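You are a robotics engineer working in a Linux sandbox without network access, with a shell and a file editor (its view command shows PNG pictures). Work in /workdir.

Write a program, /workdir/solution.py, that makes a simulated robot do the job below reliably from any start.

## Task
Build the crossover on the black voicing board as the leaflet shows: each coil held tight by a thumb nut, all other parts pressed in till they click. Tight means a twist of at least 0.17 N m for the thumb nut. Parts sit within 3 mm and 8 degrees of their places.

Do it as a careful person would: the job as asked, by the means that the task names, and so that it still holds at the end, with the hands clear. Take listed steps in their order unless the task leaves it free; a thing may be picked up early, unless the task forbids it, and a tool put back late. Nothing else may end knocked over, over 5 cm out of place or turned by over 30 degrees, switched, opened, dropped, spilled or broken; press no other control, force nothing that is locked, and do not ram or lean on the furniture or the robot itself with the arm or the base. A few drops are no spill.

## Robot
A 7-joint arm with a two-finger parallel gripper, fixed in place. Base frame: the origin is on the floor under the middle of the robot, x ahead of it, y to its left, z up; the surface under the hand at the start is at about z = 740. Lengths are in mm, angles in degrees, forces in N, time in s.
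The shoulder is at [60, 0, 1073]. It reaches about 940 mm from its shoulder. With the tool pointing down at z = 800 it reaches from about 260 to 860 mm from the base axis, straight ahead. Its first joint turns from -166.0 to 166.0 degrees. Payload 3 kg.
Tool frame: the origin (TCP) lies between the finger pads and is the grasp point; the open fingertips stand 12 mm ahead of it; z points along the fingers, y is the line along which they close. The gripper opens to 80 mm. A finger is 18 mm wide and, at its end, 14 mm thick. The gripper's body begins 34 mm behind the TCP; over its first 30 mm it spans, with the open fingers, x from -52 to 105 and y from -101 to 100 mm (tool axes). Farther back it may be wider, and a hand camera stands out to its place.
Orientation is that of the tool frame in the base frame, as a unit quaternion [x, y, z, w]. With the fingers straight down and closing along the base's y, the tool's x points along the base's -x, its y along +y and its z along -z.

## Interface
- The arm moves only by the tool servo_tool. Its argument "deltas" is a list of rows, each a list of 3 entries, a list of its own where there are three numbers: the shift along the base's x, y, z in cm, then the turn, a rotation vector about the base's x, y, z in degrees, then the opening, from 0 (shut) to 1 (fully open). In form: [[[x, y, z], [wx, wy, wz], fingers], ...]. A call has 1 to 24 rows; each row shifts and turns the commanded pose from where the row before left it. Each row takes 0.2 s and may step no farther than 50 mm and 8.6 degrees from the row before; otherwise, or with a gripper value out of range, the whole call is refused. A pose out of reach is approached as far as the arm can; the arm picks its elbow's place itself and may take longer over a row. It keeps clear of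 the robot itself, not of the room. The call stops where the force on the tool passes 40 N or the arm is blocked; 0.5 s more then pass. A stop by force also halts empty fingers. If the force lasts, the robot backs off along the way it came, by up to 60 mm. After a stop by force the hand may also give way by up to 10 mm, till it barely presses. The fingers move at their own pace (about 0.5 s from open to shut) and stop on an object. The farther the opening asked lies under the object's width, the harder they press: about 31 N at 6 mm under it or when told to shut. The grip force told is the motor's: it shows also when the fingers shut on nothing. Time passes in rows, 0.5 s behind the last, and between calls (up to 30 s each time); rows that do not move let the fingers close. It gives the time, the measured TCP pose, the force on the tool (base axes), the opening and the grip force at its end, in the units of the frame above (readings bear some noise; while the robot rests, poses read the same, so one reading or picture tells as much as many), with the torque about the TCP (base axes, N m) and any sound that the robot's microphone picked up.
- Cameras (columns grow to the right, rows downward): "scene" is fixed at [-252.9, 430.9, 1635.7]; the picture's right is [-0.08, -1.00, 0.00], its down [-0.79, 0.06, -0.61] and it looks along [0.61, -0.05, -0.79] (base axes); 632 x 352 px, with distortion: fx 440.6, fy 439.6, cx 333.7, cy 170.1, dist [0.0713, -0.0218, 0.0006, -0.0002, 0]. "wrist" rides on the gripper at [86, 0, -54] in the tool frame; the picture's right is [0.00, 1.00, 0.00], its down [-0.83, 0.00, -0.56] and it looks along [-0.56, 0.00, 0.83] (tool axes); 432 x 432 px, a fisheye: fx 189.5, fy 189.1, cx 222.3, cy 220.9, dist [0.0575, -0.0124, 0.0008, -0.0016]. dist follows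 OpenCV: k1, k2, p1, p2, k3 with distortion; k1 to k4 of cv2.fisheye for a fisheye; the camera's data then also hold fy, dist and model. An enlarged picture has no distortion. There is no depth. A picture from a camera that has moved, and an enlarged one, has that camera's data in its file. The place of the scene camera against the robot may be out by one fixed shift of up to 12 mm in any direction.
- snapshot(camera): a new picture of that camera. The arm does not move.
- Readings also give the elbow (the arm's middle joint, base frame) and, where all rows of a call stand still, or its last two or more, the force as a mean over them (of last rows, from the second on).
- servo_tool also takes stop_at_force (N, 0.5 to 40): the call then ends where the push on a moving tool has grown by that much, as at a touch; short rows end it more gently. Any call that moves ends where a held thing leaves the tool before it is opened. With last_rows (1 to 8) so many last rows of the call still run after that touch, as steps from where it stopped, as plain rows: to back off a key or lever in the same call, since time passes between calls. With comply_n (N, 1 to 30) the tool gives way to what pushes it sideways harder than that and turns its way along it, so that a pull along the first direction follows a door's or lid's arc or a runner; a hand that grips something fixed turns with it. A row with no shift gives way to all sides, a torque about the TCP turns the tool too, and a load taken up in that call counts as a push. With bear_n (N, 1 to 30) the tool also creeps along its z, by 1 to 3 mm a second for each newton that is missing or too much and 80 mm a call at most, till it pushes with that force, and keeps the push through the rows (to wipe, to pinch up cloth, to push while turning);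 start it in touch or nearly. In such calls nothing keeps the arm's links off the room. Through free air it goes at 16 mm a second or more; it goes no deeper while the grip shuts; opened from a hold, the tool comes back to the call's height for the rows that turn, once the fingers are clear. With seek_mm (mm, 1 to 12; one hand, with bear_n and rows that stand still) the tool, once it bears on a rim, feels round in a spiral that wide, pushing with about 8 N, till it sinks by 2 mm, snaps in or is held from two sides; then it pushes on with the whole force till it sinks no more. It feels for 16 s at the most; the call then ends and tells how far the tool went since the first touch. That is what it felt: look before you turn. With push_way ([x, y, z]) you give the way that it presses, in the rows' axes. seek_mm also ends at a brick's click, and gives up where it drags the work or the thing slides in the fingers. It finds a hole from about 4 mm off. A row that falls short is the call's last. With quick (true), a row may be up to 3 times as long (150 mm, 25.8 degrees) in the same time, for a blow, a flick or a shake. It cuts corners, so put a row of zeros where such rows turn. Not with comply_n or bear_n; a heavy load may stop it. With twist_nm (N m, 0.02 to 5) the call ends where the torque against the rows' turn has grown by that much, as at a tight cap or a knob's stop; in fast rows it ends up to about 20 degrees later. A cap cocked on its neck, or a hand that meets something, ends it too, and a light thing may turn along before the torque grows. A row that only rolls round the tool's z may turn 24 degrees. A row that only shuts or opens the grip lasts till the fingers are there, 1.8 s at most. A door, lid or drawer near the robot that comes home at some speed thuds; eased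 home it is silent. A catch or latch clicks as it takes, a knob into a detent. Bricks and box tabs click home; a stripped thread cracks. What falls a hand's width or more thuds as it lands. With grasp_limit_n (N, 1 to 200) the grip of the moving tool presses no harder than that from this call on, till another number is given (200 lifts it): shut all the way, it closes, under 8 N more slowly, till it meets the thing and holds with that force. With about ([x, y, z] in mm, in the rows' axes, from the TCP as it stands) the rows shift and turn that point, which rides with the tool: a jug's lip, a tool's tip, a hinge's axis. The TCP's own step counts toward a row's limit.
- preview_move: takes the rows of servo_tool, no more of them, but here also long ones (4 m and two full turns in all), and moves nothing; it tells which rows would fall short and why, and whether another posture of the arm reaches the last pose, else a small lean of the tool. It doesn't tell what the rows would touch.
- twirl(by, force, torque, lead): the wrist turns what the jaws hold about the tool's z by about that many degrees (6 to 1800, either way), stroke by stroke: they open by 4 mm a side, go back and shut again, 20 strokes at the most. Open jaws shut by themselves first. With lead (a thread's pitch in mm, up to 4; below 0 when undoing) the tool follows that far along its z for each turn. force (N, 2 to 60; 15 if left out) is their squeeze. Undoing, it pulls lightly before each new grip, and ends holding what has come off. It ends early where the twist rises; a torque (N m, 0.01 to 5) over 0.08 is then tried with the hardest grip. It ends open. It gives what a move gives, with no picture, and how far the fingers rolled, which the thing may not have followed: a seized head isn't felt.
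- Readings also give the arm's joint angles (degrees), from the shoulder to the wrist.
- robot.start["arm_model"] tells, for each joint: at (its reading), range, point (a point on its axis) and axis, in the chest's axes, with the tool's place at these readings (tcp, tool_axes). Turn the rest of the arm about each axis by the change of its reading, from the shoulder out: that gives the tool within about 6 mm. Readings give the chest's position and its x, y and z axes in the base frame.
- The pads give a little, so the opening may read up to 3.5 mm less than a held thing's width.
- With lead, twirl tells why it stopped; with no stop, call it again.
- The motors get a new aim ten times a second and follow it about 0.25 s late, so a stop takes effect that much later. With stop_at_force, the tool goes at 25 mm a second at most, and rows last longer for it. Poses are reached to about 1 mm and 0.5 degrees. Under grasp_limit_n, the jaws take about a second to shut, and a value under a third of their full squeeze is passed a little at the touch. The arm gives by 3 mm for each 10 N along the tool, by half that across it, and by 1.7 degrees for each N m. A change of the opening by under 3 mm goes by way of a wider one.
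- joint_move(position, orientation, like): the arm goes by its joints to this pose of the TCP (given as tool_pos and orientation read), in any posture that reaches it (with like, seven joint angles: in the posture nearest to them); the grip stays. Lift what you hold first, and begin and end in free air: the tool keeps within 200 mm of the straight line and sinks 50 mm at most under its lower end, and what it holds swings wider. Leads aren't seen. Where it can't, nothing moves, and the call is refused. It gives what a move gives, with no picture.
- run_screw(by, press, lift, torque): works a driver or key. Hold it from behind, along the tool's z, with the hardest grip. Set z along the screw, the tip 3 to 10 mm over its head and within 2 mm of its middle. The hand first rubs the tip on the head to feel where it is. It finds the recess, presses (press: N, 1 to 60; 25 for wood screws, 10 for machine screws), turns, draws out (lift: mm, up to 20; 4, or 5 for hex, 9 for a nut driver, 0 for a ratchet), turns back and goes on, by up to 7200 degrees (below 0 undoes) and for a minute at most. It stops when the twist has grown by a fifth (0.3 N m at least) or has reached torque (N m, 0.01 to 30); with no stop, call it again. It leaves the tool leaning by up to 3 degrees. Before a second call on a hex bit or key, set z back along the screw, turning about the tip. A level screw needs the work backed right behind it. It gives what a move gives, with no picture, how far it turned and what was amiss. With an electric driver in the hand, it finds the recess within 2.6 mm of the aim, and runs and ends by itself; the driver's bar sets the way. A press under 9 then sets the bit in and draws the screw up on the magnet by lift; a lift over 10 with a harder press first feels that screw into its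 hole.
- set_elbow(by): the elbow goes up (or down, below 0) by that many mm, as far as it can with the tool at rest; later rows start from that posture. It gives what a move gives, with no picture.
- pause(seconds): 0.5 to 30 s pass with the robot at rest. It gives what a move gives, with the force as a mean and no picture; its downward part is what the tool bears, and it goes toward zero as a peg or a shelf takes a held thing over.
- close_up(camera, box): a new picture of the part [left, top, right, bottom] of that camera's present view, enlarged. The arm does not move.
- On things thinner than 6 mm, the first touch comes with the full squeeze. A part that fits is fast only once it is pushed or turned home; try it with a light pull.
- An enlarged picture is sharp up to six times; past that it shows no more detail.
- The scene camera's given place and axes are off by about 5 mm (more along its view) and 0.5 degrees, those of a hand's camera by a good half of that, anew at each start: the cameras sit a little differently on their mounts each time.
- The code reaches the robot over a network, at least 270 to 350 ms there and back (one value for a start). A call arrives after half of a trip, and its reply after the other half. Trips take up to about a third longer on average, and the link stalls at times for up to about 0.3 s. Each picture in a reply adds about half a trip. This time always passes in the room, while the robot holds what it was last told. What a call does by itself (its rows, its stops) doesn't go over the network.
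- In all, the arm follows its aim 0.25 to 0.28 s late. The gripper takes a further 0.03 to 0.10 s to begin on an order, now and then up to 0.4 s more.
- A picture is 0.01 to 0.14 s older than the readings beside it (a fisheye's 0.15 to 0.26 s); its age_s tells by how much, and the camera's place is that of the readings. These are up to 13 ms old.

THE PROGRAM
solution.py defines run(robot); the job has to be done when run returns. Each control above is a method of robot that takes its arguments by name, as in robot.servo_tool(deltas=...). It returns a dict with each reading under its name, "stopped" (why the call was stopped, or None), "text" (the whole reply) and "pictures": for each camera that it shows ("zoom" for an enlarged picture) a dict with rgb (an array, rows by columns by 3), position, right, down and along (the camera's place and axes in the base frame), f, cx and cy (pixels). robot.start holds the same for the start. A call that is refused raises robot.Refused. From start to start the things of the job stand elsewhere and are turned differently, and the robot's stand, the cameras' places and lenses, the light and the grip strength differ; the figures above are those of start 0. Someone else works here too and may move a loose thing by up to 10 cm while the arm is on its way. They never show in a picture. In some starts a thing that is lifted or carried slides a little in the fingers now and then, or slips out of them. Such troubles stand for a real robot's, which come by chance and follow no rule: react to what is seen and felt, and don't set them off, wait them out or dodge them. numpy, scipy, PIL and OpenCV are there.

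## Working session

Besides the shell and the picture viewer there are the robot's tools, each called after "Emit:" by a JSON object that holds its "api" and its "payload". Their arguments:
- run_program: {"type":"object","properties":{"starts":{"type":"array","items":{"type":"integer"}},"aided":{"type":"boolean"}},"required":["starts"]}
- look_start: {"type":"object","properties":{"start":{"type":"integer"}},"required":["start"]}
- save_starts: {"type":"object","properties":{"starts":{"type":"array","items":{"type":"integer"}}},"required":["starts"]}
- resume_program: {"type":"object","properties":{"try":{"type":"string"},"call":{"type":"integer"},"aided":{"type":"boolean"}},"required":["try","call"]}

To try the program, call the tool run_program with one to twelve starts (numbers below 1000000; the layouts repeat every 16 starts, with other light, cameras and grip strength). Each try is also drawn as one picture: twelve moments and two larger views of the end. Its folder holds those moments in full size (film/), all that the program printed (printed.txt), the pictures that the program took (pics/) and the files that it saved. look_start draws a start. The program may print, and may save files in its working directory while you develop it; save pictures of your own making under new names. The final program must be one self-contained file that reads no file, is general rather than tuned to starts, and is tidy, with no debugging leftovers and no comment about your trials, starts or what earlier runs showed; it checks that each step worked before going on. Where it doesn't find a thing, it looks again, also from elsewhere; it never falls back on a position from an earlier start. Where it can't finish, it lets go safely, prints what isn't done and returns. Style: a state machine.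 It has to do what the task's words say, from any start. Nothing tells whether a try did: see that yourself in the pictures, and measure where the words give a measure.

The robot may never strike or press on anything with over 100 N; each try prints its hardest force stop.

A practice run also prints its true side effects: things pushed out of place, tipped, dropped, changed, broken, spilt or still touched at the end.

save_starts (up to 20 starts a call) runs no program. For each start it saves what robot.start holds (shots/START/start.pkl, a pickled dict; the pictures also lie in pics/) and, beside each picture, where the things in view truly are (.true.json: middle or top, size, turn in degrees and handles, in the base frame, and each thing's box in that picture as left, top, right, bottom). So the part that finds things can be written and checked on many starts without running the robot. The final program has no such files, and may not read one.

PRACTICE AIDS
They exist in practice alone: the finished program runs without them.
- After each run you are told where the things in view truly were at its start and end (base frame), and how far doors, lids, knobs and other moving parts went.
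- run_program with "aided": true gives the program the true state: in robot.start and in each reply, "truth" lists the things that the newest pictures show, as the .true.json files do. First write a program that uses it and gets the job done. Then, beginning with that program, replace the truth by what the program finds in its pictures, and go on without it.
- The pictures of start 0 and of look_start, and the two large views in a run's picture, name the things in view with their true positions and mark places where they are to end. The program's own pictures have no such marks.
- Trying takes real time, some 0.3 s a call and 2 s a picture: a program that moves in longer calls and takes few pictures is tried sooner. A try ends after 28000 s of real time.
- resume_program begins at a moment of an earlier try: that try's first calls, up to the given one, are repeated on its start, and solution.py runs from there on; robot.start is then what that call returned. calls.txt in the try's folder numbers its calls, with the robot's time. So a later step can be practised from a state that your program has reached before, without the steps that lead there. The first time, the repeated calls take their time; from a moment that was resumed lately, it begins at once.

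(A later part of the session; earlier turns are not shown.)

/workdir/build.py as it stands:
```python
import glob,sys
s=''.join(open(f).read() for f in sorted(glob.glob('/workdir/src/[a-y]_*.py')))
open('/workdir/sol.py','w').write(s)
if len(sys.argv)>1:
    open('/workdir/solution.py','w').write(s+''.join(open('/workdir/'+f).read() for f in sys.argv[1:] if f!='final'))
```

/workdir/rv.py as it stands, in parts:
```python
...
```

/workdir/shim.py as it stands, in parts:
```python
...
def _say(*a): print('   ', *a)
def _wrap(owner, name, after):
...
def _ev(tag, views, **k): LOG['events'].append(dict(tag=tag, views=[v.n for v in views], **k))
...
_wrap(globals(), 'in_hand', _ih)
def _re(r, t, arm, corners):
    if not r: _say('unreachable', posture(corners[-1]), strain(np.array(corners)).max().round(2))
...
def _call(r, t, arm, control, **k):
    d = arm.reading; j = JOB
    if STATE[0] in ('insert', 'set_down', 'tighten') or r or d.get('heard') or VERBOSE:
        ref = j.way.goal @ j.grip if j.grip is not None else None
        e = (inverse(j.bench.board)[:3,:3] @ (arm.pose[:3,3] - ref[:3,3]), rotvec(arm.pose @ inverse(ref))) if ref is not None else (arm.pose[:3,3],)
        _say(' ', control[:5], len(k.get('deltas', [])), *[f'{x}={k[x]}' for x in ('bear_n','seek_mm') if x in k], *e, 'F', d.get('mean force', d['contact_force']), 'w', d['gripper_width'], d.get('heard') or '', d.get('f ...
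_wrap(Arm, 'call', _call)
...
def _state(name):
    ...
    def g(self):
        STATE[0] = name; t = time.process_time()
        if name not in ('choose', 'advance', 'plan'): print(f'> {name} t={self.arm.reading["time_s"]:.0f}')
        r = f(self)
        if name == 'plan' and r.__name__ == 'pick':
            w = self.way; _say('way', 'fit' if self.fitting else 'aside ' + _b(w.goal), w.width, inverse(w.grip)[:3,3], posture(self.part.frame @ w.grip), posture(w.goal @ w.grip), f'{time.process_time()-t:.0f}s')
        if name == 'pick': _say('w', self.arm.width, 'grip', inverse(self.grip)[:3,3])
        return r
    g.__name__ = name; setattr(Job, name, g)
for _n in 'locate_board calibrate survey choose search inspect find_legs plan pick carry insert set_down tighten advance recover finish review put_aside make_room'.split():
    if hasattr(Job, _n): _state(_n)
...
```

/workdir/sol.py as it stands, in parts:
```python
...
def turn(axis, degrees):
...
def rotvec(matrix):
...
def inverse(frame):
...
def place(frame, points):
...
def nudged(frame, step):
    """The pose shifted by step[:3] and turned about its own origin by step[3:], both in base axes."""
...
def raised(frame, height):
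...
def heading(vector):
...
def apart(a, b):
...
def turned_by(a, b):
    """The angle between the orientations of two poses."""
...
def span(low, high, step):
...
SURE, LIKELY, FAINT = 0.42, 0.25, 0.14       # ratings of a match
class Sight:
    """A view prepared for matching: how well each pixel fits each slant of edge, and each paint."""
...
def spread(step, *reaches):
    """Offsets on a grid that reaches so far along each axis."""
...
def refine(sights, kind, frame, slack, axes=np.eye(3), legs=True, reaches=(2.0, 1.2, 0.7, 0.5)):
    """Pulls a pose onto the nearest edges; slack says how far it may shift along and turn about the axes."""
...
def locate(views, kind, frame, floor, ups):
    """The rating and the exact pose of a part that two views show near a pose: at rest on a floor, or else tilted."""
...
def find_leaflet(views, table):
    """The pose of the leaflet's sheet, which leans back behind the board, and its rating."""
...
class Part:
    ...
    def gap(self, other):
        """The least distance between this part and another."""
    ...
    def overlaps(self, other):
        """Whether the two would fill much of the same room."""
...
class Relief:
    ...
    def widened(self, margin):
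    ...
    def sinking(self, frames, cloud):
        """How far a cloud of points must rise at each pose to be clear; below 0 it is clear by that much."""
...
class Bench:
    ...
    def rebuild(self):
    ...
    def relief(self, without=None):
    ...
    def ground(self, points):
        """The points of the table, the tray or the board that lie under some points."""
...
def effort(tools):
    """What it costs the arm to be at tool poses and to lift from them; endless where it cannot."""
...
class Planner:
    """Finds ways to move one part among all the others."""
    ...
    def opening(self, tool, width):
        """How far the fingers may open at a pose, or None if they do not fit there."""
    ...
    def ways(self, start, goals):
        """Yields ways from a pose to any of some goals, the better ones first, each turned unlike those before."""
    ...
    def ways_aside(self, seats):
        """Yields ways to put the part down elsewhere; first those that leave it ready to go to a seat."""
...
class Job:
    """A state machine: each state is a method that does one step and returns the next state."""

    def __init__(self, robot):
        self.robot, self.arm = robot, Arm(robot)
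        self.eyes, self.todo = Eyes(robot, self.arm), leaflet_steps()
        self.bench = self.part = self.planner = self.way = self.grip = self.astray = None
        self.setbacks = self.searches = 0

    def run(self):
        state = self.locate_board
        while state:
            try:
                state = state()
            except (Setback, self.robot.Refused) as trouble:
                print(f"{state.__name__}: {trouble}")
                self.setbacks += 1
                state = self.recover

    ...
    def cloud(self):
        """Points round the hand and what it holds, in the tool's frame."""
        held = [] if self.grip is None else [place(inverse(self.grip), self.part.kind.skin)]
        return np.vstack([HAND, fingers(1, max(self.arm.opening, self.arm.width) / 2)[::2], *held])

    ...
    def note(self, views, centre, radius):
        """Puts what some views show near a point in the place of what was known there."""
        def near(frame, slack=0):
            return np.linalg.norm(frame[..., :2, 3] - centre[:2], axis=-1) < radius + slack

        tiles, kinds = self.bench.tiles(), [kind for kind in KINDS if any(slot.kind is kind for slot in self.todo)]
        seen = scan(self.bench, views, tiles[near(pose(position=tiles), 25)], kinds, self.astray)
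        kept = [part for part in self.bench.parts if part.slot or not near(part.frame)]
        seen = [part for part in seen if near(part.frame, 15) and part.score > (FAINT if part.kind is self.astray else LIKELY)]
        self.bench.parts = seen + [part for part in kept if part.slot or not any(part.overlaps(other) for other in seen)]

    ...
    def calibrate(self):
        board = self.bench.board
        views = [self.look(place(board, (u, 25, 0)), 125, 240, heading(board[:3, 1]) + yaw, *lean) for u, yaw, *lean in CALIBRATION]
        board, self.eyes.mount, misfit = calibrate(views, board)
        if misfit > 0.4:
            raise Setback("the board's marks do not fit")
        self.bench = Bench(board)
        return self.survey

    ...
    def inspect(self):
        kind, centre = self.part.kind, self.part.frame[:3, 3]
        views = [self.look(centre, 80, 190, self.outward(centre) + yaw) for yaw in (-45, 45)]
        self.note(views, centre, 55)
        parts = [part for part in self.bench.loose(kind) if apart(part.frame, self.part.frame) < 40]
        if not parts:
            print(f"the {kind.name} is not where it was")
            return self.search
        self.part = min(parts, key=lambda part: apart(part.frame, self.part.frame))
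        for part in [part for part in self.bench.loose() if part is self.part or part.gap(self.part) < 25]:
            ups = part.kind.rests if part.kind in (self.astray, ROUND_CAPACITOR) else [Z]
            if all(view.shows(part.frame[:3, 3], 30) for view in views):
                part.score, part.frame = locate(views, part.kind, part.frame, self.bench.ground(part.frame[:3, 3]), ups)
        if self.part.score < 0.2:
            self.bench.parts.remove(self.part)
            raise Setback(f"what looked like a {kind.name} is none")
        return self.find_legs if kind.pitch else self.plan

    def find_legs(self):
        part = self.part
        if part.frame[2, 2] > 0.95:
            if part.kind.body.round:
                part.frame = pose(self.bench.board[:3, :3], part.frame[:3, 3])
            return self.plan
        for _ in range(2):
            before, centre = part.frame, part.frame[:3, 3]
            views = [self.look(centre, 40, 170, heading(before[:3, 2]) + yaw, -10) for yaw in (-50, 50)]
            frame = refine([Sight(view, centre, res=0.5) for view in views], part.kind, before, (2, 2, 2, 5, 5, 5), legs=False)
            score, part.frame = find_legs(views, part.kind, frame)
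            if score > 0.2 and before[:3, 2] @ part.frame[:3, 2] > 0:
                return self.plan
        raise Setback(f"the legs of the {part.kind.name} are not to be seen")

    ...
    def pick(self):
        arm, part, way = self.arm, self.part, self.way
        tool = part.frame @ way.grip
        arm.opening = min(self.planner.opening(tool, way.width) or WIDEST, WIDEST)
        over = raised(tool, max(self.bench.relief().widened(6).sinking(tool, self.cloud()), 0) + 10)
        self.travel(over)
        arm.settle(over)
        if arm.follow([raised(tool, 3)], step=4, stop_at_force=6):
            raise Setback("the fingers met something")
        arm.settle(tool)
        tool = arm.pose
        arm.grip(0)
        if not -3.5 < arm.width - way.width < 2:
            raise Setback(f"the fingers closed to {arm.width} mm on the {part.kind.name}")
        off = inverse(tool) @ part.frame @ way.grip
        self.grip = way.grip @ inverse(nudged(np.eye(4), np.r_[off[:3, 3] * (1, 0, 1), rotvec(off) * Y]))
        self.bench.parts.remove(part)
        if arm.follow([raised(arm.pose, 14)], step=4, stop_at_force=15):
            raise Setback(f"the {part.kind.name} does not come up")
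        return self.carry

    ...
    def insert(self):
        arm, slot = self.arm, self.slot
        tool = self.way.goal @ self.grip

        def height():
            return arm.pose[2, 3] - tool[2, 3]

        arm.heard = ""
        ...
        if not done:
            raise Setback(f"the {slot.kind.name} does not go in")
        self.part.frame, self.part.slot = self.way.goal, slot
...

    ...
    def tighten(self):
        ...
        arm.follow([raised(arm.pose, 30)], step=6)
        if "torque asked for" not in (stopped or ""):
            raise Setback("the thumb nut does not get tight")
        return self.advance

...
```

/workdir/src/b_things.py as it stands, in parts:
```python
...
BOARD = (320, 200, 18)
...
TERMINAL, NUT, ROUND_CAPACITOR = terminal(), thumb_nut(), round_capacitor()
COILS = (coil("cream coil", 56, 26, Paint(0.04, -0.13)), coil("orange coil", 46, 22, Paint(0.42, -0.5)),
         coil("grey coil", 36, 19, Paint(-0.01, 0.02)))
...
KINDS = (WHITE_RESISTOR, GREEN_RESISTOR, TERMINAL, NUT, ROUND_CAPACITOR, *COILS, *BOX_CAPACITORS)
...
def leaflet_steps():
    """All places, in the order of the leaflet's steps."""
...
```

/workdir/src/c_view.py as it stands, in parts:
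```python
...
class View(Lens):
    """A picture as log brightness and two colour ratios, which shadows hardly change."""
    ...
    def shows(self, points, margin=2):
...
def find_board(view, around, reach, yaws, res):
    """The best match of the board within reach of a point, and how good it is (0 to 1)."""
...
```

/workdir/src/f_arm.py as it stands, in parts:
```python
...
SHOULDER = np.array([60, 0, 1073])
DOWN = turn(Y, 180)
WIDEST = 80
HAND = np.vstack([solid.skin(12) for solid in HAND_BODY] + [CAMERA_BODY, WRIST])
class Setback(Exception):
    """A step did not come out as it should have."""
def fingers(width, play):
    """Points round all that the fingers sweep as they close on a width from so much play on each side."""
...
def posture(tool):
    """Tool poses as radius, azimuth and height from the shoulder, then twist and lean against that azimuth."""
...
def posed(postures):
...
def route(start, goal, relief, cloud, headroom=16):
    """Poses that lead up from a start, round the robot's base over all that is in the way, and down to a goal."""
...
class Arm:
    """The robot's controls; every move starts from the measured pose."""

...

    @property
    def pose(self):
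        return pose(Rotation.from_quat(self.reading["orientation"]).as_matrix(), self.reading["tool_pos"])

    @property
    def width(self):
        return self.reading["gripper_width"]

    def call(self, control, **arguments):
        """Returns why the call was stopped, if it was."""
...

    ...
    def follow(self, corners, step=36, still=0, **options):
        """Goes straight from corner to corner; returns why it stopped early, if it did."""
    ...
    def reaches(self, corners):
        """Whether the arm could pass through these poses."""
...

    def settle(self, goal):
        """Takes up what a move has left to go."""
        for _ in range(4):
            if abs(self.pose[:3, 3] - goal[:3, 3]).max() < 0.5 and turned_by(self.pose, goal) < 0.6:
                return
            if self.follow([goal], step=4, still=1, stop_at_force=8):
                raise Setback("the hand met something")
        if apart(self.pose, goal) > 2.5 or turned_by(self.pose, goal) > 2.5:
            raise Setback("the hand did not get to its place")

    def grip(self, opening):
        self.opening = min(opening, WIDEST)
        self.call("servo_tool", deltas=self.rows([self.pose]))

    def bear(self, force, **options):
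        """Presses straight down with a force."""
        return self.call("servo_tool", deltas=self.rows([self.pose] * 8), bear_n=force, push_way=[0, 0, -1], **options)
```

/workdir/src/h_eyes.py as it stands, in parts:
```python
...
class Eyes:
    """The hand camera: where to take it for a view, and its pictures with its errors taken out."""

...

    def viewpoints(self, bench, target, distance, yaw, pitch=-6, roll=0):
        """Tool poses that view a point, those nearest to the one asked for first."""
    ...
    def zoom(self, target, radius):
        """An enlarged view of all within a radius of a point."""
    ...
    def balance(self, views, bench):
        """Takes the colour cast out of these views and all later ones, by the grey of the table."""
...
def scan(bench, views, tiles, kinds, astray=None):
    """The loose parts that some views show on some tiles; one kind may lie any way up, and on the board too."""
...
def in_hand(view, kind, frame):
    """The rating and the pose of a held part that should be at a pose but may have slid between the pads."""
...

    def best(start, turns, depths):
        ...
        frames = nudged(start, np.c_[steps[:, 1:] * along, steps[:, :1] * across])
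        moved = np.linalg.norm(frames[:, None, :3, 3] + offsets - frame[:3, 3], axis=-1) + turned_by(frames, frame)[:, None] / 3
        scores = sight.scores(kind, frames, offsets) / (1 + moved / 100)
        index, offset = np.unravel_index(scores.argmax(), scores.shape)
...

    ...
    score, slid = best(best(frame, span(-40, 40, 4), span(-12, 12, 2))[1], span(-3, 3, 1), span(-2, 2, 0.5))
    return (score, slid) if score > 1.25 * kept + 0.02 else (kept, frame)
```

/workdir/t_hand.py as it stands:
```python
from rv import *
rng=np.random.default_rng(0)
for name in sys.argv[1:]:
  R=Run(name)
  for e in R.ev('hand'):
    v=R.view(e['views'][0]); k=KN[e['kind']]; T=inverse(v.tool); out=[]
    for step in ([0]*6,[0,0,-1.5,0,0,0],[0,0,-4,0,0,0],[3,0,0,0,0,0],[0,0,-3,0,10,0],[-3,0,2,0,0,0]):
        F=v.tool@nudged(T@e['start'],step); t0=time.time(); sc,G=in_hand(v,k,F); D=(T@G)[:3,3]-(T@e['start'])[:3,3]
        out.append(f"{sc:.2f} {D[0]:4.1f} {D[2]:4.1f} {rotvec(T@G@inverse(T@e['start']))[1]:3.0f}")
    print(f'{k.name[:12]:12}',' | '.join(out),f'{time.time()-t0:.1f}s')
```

View /workdir/tmp/a.png

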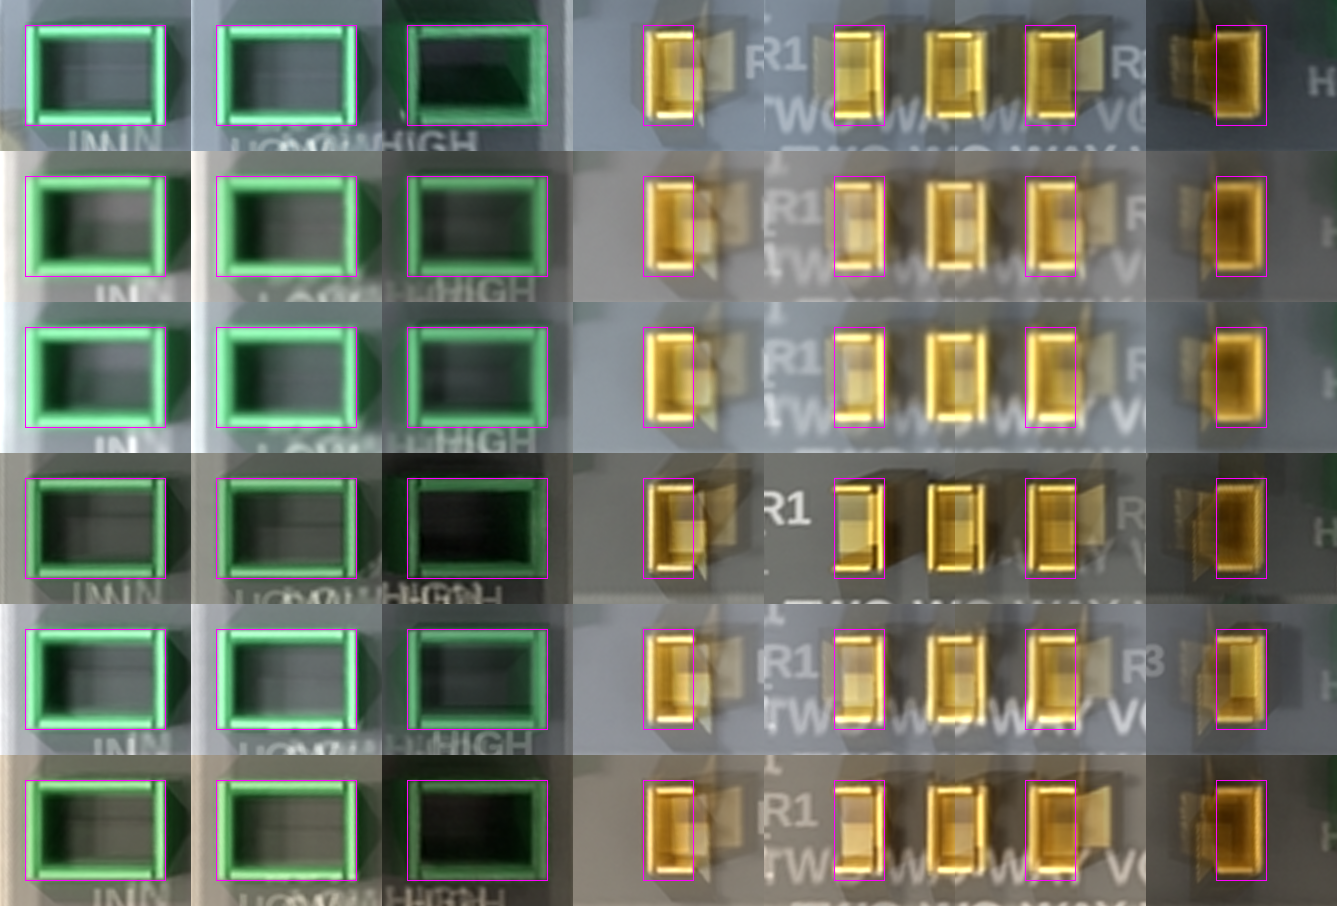

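```bash
cd /workdir; python3 - <<'E'
s=open('src/h_eyes.py').read()
s=s.replace('''        moved = np.linalg.norm(frames[:, None, :3, 3] + offsets - frame[:3, 3], axis=-1) + turned_by(frames, frame)[:, None] / 3
        scores = sight.scores(kind, frames, offsets) / (1 + moved / 100)''','''        moved = np.linalg.norm((frames[:, None, :3, 3] + offsets - frame[:3, 3]) / (20, 20, 100), axis=-1)
        scores = sight.scores(kind, frames, offsets) / (1 + moved + turned_by(frames, frame)[:, None] / 200)''')
s=s.replace("return (score, slid) if score > 1.25 * kept + 0.02 else (kept, frame)","return (score, slid) if score > 1.1 * kept + 0.02 else (kept, frame)")
s+='''

def height_over(view, kind, seat):
    """The rating of a part that stands over a seat, and how far above the seat it is."""
    heights = span(-3, 16, 0.5)
    scores = Sight(view, seat[:3, 3], 0.5, held=True).scores(kind, pose(position=np.outer(heights, Z)) @ seat,
                                                             spread(0.5, 0.5, 0.5, 0), legs=False).max(1)
    return scores.max(), heights[scores.argmax()]
'''
open('src/h_eyes.py','w').write(s)
s=open('src/f_arm.py').read()
i=s.index('    def settle('); j=s.index('    def grip(')
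s=s[:i]+'''    def settle(self, goal):
        """Takes up what a move has left to go, as far as the arm's steps of 1 mm and half a degree allow."""
        for _ in range(4):
            error = np.r_[goal[:3, 3] - self.pose[:3, 3], rotvec(goal @ inverse(self.pose))]
            error[abs(error) < 0.6] = 0
            if not error.any():
                return
            if self.follow([nudged(self.pose, error)], step=4, still=1, stop_at_force=8):
                raise Setback("the hand met something")
        if apart(self.pose, goal) > 2.5 or turned_by(self.pose, goal) > 2.5:
            raise Setback("the hand did not get to its place")

    def feel(self, rise, force, step=4):
        """Moves straight up or down until it meets a force; returns whether it did."""
        return bool(self.follow([raised(self.pose, rise)], step, stop_at_force=force))

'''+s[j:]
s=s.replace('''    @property
    def width(self):''','''    @property
    def height(self):
        return self.reading["tool_pos"][2]

    @property
    def width(self):''')
open('src/f_arm.py','w').write(s)
E
cat > src/i_job.py <<'E'


# ---------------------------------------------------------------- the job

TABLE_HEIGHT = 740
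CALIBRATION = ((-80, 0, 10, 0), (80, 0, 10, 0), (0, -80, 15, 0), (80, -80, -10, 20),    # u, yaw, pitch, roll
               (-80, 0, -15, -20), (0, 85, 20, 0), (-80, 85, -5, 20), (80, 150, 0, -15))
SURVEY = ((-350, -95), (-350, 120), (-120, 120), (-120, -95), (120, -95), (120, 120), (340, 120), (340, -95))
SETBACKS = 14           # for one place, before the job is given up
TIGHT = 0.26            # N m
THREAD, THREAD_PITCH = 6, 1.0


def outward(point):
    return heading(point - SHOULDER)


def upright(point, yaw):
    return pose(position=point) @ turn(Z, yaw) @ DOWN


class Job:
    """A state machine: each state is a method that does one step and returns the next state."""

    def __init__(self, robot):
        self.robot, self.arm = robot, Arm(robot)
        self.eyes, self.todo, self.bench = Eyes(robot, self.arm), leaflet_steps(), None
        self.part = self.planner = self.way = None      # the part being dealt with, and how
        self.grip = None                                # the tool's pose in the frame of the part that it holds
        self.astray = None                              # the kind of part that may have tumbled anywhere
        self.dismissed = []                             # matches that turned out to be no parts
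        self.surveyed = self.clearing = self.fitting = False
        self.setbacks = self.pushes = 0

    def run(self):
        state = self.locate_board
        while state:
            try:
                state = state()
            except (Setback, self.robot.Refused) as trouble:
                print(f"{state.__name__}: {trouble}")
                self.setbacks += 1
                state = self.recover if self.setbacks <= SETBACKS else self.finish

    @property
    def slot(self):
        return self.todo[0]

    @property
    def holding(self):
        return self.grip is not None and self.arm.width > self.way.width - 5

    # ---- moving and looking

    def cloud(self):
        """Points round the hand and what it holds, in the tool's frame."""
        held = [] if self.grip is None else [place(inverse(self.grip), self.part.kind.skin)]
        return np.vstack([HAND, fingers(1, max(self.arm.opening, self.arm.width) / 2)[::2], *held])

    def path(self, start, goal):
        return route(start, goal, self.bench.relief().widened(12), self.cloud())

    def above(self, tool, clearance):
        """The pose over a tool pose at which the hand is clear of everything."""
        return raised(tool, max(self.bench.relief().widened(6).sinking(tool, self.cloud()), 0) + clearance)

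    def travel(self, goal):
        stopped = self.arm.follow(self.path(self.arm.pose, goal), still=2)
        if stopped:
            raise Setback(stopped)

    def look(self, *asked):
        """Views of points; each is asked for as point, radius, distance, yaw and perhaps the hand's lean."""
        views = []
        for target, radius, *viewpoint in asked:
            for tool in self.eyes.viewpoints(self.bench, target, *viewpoint)[:30:3]:
                if self.arm.reaches(self.path(self.arm.pose, tool)):
                    self.travel(tool)
                    views.append(self.eyes.zoom(target, radius))
                    break
        if not views:
            raise Setback("there is no way to look there")
        return views

    def note(self, views, centre, radius):
        """Puts what some views show near a point in the place of what was known there."""
        def near(points, slack=0):
            return np.linalg.norm(points[..., :2] - centre[:2], axis=-1) < radius + slack

        def credible(part):
            doubted = any(part.overlaps(other) and part.score < other.score + 0.12 for other in self.dismissed)
            return part.score > (FAINT if part.kind is self.astray else LIKELY) and not doubted

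        tiles, kinds = self.bench.tiles(), [kind for kind in KINDS if any(slot.kind is kind for slot in self.todo)]
        seen = [part for part in scan(self.bench, views, tiles[near(tiles, 25)], kinds, self.astray)
                if near(part.frame[:3, 3], 15) and credible(part)]
        self.bench.parts = seen + [part for part in self.bench.parts
                                   if part.slot or not (near(part.frame[:3, 3]) or any(map(part.overlaps, seen)))]

    def release(self, opening):
        self.arm.grip(opening)
        self.grip = None
        self.arm.follow([raised(self.arm.pose, 35)], step=9, still=1)

    # ---- states: getting to know the bench

    def locate_board(self):
        cameras = ["scene"]
        if self.setbacks:
            self.arm.follow([raised(self.arm.pose, 1120 - self.arm.height)])
            lookout = np.array([380, (-50, 50, 0)[self.setbacks % 3], 1120 - SHOULDER[2], 0, 0, 0])
            self.arm.follow(list(posed(np.linspace(posture(self.arm.pose), lookout, 8))), still=2)
            cameras.append("wrist")
        views = [View(self.robot.snapshot(camera=camera)["pictures"][camera]) for camera in cameras]
        board, _ = max((find_board(view, (350, 0, TABLE_HEIGHT + BOARD[2]), (500, 800), range(0, 360, 3), 4) for view in views),
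                       key=lambda found: found[1])
        self.bench = Bench(board)
        view, = self.look((board[:3, 3], 260, 420, heading(board[:3, 1]) + 80, 5))
        board, score = find_board(view, board[:3, 3], (70, 70), heading(board[:3, 0]) + span(-6, 6, 1), 2)
        if score < 0.3:
            raise Setback("the board is not where it seemed to be")
        self.bench = Bench(board)
        return self.calibrate

    def calibrate(self):
        board = self.bench.board
        views = self.look(*((place(board, (u, 25, 0)), 125, 240, heading(board[:3, 1]) + yaw, *lean) for u, yaw, *lean in CALIBRATION))
        board, mount, misfit = calibrate(views, board)
        if misfit > 0.4:
            raise Setback("the board's marks do not fit")
        self.bench, self.eyes.mount = Bench(board), mount
        return self.survey

    def survey(self):
        bench, yaw = self.bench, 50 * (self.setbacks % 3)
        views = self.look(*((point, 170, 380, outward(point) + yaw, 4) for point in place(bench.table, np.c_[SURVEY, [0] * 8])))
        if not self.surveyed:
            self.eyes.balance(views, bench)
        if bench.leaflet is None:
            leaflet, score = find_leaflet([view for view in views if view.shows(place(bench.table, spread(60, 180, 0, 0) + 190 * Y)).any()], bench.table)
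            bench.leaflet = leaflet if score > 0.4 else None
            bench.rebuild()
        self.note(views, bench.board[:3, 3], 1000)
        self.surveyed = True
        return self.choose

    def look_around(self):
        centre = self.bench.ground(self.part.frame[:3, 3])
        self.note(self.look(*((centre, 150, 320, outward(centre) + yaw) for yaw in (-40, 40))), centre, 125)
        return self.choose

    # ---- states: taking a part

    def choose(self):
        if not self.todo:
            return self.finish
        self.part = max(self.bench.loose(self.slot.kind), key=lambda part: part.score, default=None)
        self.clearing = False
        if self.part is None:
            raise Setback(f"no {self.slot.kind.name} is in sight")
        return self.inspect

    def inspect(self):
        kind, centre = self.part.kind, self.part.frame[:3, 3]
        views = self.look(*((centre, 80, 190, outward(centre) + yaw + 25 * (self.setbacks % 3)) for yaw in (-45, 45)))
        self.note(views, centre, 55)
        parts = [part for part in self.bench.loose(kind) if apart(part.frame, self.part.frame) < 40]
        if not parts:
            self.doubt()
            raise Setback(f"the {kind.name} is not where it was")
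        self.part = min(parts, key=lambda part: apart(part.frame, self.part.frame))
        for part in self.bench.loose():
            if part.gap(self.part) < 25 and all(view.shows(part.frame[:3, 3], 30) for view in views):
                ups = part.kind.rests if part.kind in (self.astray, ROUND_CAPACITOR) else [Z]
                part.score, part.frame = locate(views, part.kind, part.frame, self.bench.ground(part.frame[:3, 3]), ups)
        if self.part.score < 0.2:
            self.doubt()
            raise Setback(f"what looked like a {kind.name} is none")
        return self.find_legs if kind.pitch else self.plan

    def doubt(self):
        if self.part.score < 0.3:
            self.dismissed.append(self.part)

    def find_legs(self):
        part = self.part
        if part.frame[2, 2] > 0.95:
            if part.kind.body.round:
                part.frame = pose(self.bench.board[:3, :3], part.frame[:3, 3])
            return self.plan
        for _ in range(3):
            before, centre = part.frame, part.frame[:3, 3]
            views = self.look(*((centre, 40, 170, heading(before[:3, 2]) + yaw, -10) for yaw in (-50, 50)))
            frame = refine([Sight(view, centre, res=0.5) for view in views], part.kind, before, (2, 2, 2, 5, 5, 5), legs=False)
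            score, part.frame = find_legs(views, part.kind, frame)
            if score < 0.2:
                part.frame = frame @ turn(X, 180)
            elif before[:3, 2] @ part.frame[:3, 2] > 0:
                return self.plan
        raise Setback(f"the legs of the {part.kind.name} are not to be seen")

    def plan(self):
        part = self.part
        seats = next(slot for slot in self.todo if slot.kind is part.kind).seats(self.bench.board)
        self.planner = Planner(self.bench, part)
        direct = () if self.clearing else self.planner.ways(part.frame, seats)
        for self.fitting, ways in ((True, direct), (False, self.planner.ways_aside(seats))):
            for self.way in islice(ways, 10):
                start, goal = part.frame @ self.way.grip, self.way.goal @ self.way.grip
                there, onward = self.path(self.arm.pose, start), self.path(raised(start, 40), raised(goal, 40))
                if self.arm.reaches([*there[1::2], *onward[1::2], goal]):
                    return self.pick
        return self.make_room

    def make_room(self):
        others = [other for other in self.bench.loose() if other is not self.part and other.gap(self.part) < 45]
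        self.setbacks += 1
        if not others or self.setbacks > SETBACKS:
            raise Setback(f"there is no way to take the {self.part.kind.name}")
        others.sort(key=self.part.gap)
        self.part, self.clearing = others[self.setbacks // 3 % len(others)], True
        return self.inspect

    def pick(self):
        arm, part, way = self.arm, self.part, self.way
        tool = part.frame @ way.grip
        arm.opening = min(self.planner.opening(tool, way.width), WIDEST)
        over = self.above(tool, 10)
        self.travel(over)
        arm.settle(over)
        if arm.feel(tool[2, 3] - arm.height, 6):
            raise Setback("the fingers met something")
        arm.settle(tool)
        off = inverse(arm.pose) @ tool
        arm.grip(0)
        if not -3.5 < arm.width - way.width < 2:
            self.doubt()
            raise Setback(f"the fingers closed to {arm.width} mm on the {part.kind.name}")
        self.grip = way.grip @ inverse(nudged(np.eye(4), np.r_[off[:3, 3] * (1, 0, 1), rotvec(off) * Y]))
        self.bench.parts.remove(part)
        self.pushes = 0
        if arm.feel(12, 15):
            raise Setback(f"the {part.kind.name} does not come up freely")
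        return self.carry if self.fitting else self.set_down

    # ---- states: fitting it

    def carry(self):
        arm, kind = self.arm, self.part.kind
        self.travel(self.above(self.way.goal @ self.grip, 16))
        if not self.holding:
            raise Setback(f"the {kind.name} has slipped out")
        expected = arm.pose @ inverse(self.grip)
        score, frame = in_hand(self.eyes.zoom(expected[:3, 3], 42), kind, expected)
        if score > 0.2 and frame is not expected:
            print(f"the {kind.name} has slid in the fingers")
            grip = inverse(frame) @ arm.pose
            tool = self.way.goal @ grip
            if not np.isfinite(effort(tool[None])[0]) or not self.planner.opening(raised(tool, 1), self.way.width):
                raise Setback(f"the {kind.name} needs a new grip")
            self.grip = grip
        return self.insert

    def insert(self):
        arm, slot = self.arm, self.slot
        tool, loose = self.way.goal @ self.grip, slot.kind is NUT or slot.kind in COILS

        def height():
            return arm.height - tool[2, 3]

        def home():
            return height() < 3 + THREAD * (slot.kind is NUT) if loose else "snap" in arm.heard

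        arm.heard = ""
        arm.settle(raised(tool, height()))
        if not arm.feel(slot.entry + 4 - height(), 4):
            arm.settle(raised(tool, height()))
            arm.feel(-height() - 1, 4, step=2)
        for force, seek in ((8, 4), (8, 4), (15, 0)):
            if not home():
                arm.bear(force, **({"seek_mm": seek + 2 * self.pushes} if seek else {}))
        if not home() and not (arm.feel(slot.entry + 8 - height(), 9) and height() < 3):
            self.pushes += 1
            if self.pushes > 2:
                raise Setback(f"the {slot.kind.name} does not go in")
            return self.carry
        self.part.frame, self.part.slot = self.way.goal, slot
        self.bench.parts.append(self.part)
        self.release(self.planner.opening(self.way.goal @ self.way.grip, self.way.width))
        return self.tighten if slot.kind is NUT else self.check

    def tighten(self):
        arm, stud = self.arm, self.slot.seat(self.bench.board)[:3, 3] + 8 * Z
        arm.opening, height, stopped = 36, THREAD - 1, None
        over = upright(stud + 26 * Z, outward(stud) + 45)
        self.travel(over)
        arm.settle(over)
        if arm.feel(stud[2] + height - arm.height, 6):
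            raise Setback("the fingers met something")
        for _ in range(7):
            arm.settle(upright(stud + height * Z, heading(arm.pose[:3, 1]) - 90))
            stopped = arm.call("twirl", by=720, force=15, torque=TIGHT, lead=THREAD_PITCH)
            arm.opening, height = arm.width, max(height - 2 * THREAD_PITCH, 1)
            if stopped:
                break
        self.release(36)
        if "torque asked for" not in (stopped or ""):
            raise Setback("the thumb nut does not get tight")
        return self.check

    def check(self):
        slot, seat = self.slot, self.part.frame
        score, height = height_over(self.eyes.zoom(seat[:3, 3], 42), slot.kind, seat)
        print(f"{slot.name}: the {slot.kind.name} is in place")
        self.todo.pop(0)
        self.bench.parts = [part for part in self.bench.parts if part.slot or part.score > LIKELY]
        self.astray, self.dismissed, self.setbacks = None, [], 0
        return self.choose

    def set_down(self):
        arm, tool = self.arm, self.way.goal @ self.way.grip
        over = self.above(tool, 16)
        self.travel(over)
        arm.settle(over)
        arm.feel(tool[2, 3] - arm.height + 5, 3)
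        arm.feel(tool[2, 3] - arm.height - 2, 3, step=1.5)
        self.part.frame = self.way.goal
        self.bench.parts.append(self.part)
        self.release(self.planner.opening(tool, self.way.width))
        return self.choose

    # ---- states: trouble, and the end

    def recover(self):
        arm = self.arm
        if not self.surveyed:
            return self.locate_board
        self.astray = self.slot.kind if self.part is None else self.part.kind
        if self.holding:
            arm.feel(15, 15)
            self.way.goal = self.part.frame
            return self.set_down
        if self.grip is not None:
            self.part.frame = arm.pose @ inverse(self.grip)
        if self.part and self.part.slot:
            return self.tighten if self.part.kind is NUT else self.check
        self.release(arm.width if arm.opening else min(arm.width + 6, WIDEST))
        return self.look_around if self.part else self.survey

    def finish(self):
        arm = self.arm
        if self.holding:
            arm.feel(TABLE_HEIGHT - arm.height, 3)
            self.release(self.way.width + 8)
        if self.bench:
            arm.follow([self.above(arm.pose, 90)], step=20)
        for slot in self.todo:
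            print(f"not done: the {slot.kind.name} at {slot.name}")


def run(robot):
    Job(robot).run()
E
python3 - <<'E'
s=open('/workdir/shim.py').read()
s=s.replace("def _re(","_wrap(globals(), 'height_over', lambda r, t, view, kind, seat: (_say('check', view.n, f'{r[0]:.2f}', r[1]), _ev('check', [view], kind=kind.name, start=seat, frame=raised(seat, r[1]), score=r[0])))\ndef _re(")
s=s.replace("review put_aside make_room","check look_around make_room").replace("('choose', 'advance', 'plan')","('choose', 'check', 'plan', 'carry')")
s=s.replace("(r or '')[:70]","(r or '').replace('the force on the tool changed by as much as was asked','FORCE').replace('stopped in ','')[:90]")
open('/workdir/shim.py','w').write(s)
E
python3 build.py shim.py; python3 -c "import solution"; python3 t_hand.py 021_start0
```

```text
white resist 0.49  0.0  0.0   0 | 0.49  0.2 -0.4   0 | 0.47  0.0 -0.4   0 | 0.45  2.6 -2.2   2 | 0.45 -0.1 -0.5  -0 | 0.42 -3.0  2.0   0 0.2s
green resist 0.56 -0.2  1.4  -1 | 0.55 -0.5  1.3  -2 | 0.52 -1.1  1.6  -5 | 0.49 -0.4  1.3  -1 | 0.53 -0.9  1.9  -1 | 0.48 -3.0  2.0  -0 0.2s
green resist 0.46  0.0  0.0  -0 | 0.47  0.2 -0.4   2 | 0.46  0.7 -0.3  -0 | 0.45  2.9 -1.8   2 | 0.44 -0.2  0.2  -0 | 0.41 -3.0  2.0  -0 0.2s
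white resist 0.54  0.0  0.0   0 | 0.52 -0.0 -1.5   0 | 0.51  0.0 -0.4   0 | 0.48  1.5 -2.0   1 | 0.49  0.0 -1.2   1 | 0.50 -2.9  1.3  -1 0.2s
terminal blo 0.64  0.0  0.0  -0 | 0.61 -0.2 -0.1  -1 | 0.60 -0.0  0.3   1 | 0.57  2.2 -1.9  -3 | 0.59 -0.2  0.2   0 | 0.59 -3.0  2.0  -0 0.3s
terminal blo 0.62 -0.0  0.0   0 | 0.62  0.1  0.3   1 | 0.61 -0.1  0.3   1 | 0.56  1.3 -0.6   0 | 0.58 -0.2  0.2   1 | 0.57 -3.0  2.0   0 0.3s
terminal blo 0.61 -0.0  0.0   0 | 0.62  0.0 -1.5   0 | 0.59  0.1 -0.4   1 | 0.57  1.8 -1.6   2 | 0.58  0.4 -0.8   1 | 0.55 -3.0  2.0   0 0.3s
cream coil   0.60  0.0  0.0   0 | 0.57 -0.0  0.3   0 | 0.56 -0.3  0.3   0 | 0.50  0.5 -0.1   0 | 0.53 -0.4  0.2  -0 | 0.54 -0.9  0.6   0 0.5s
```

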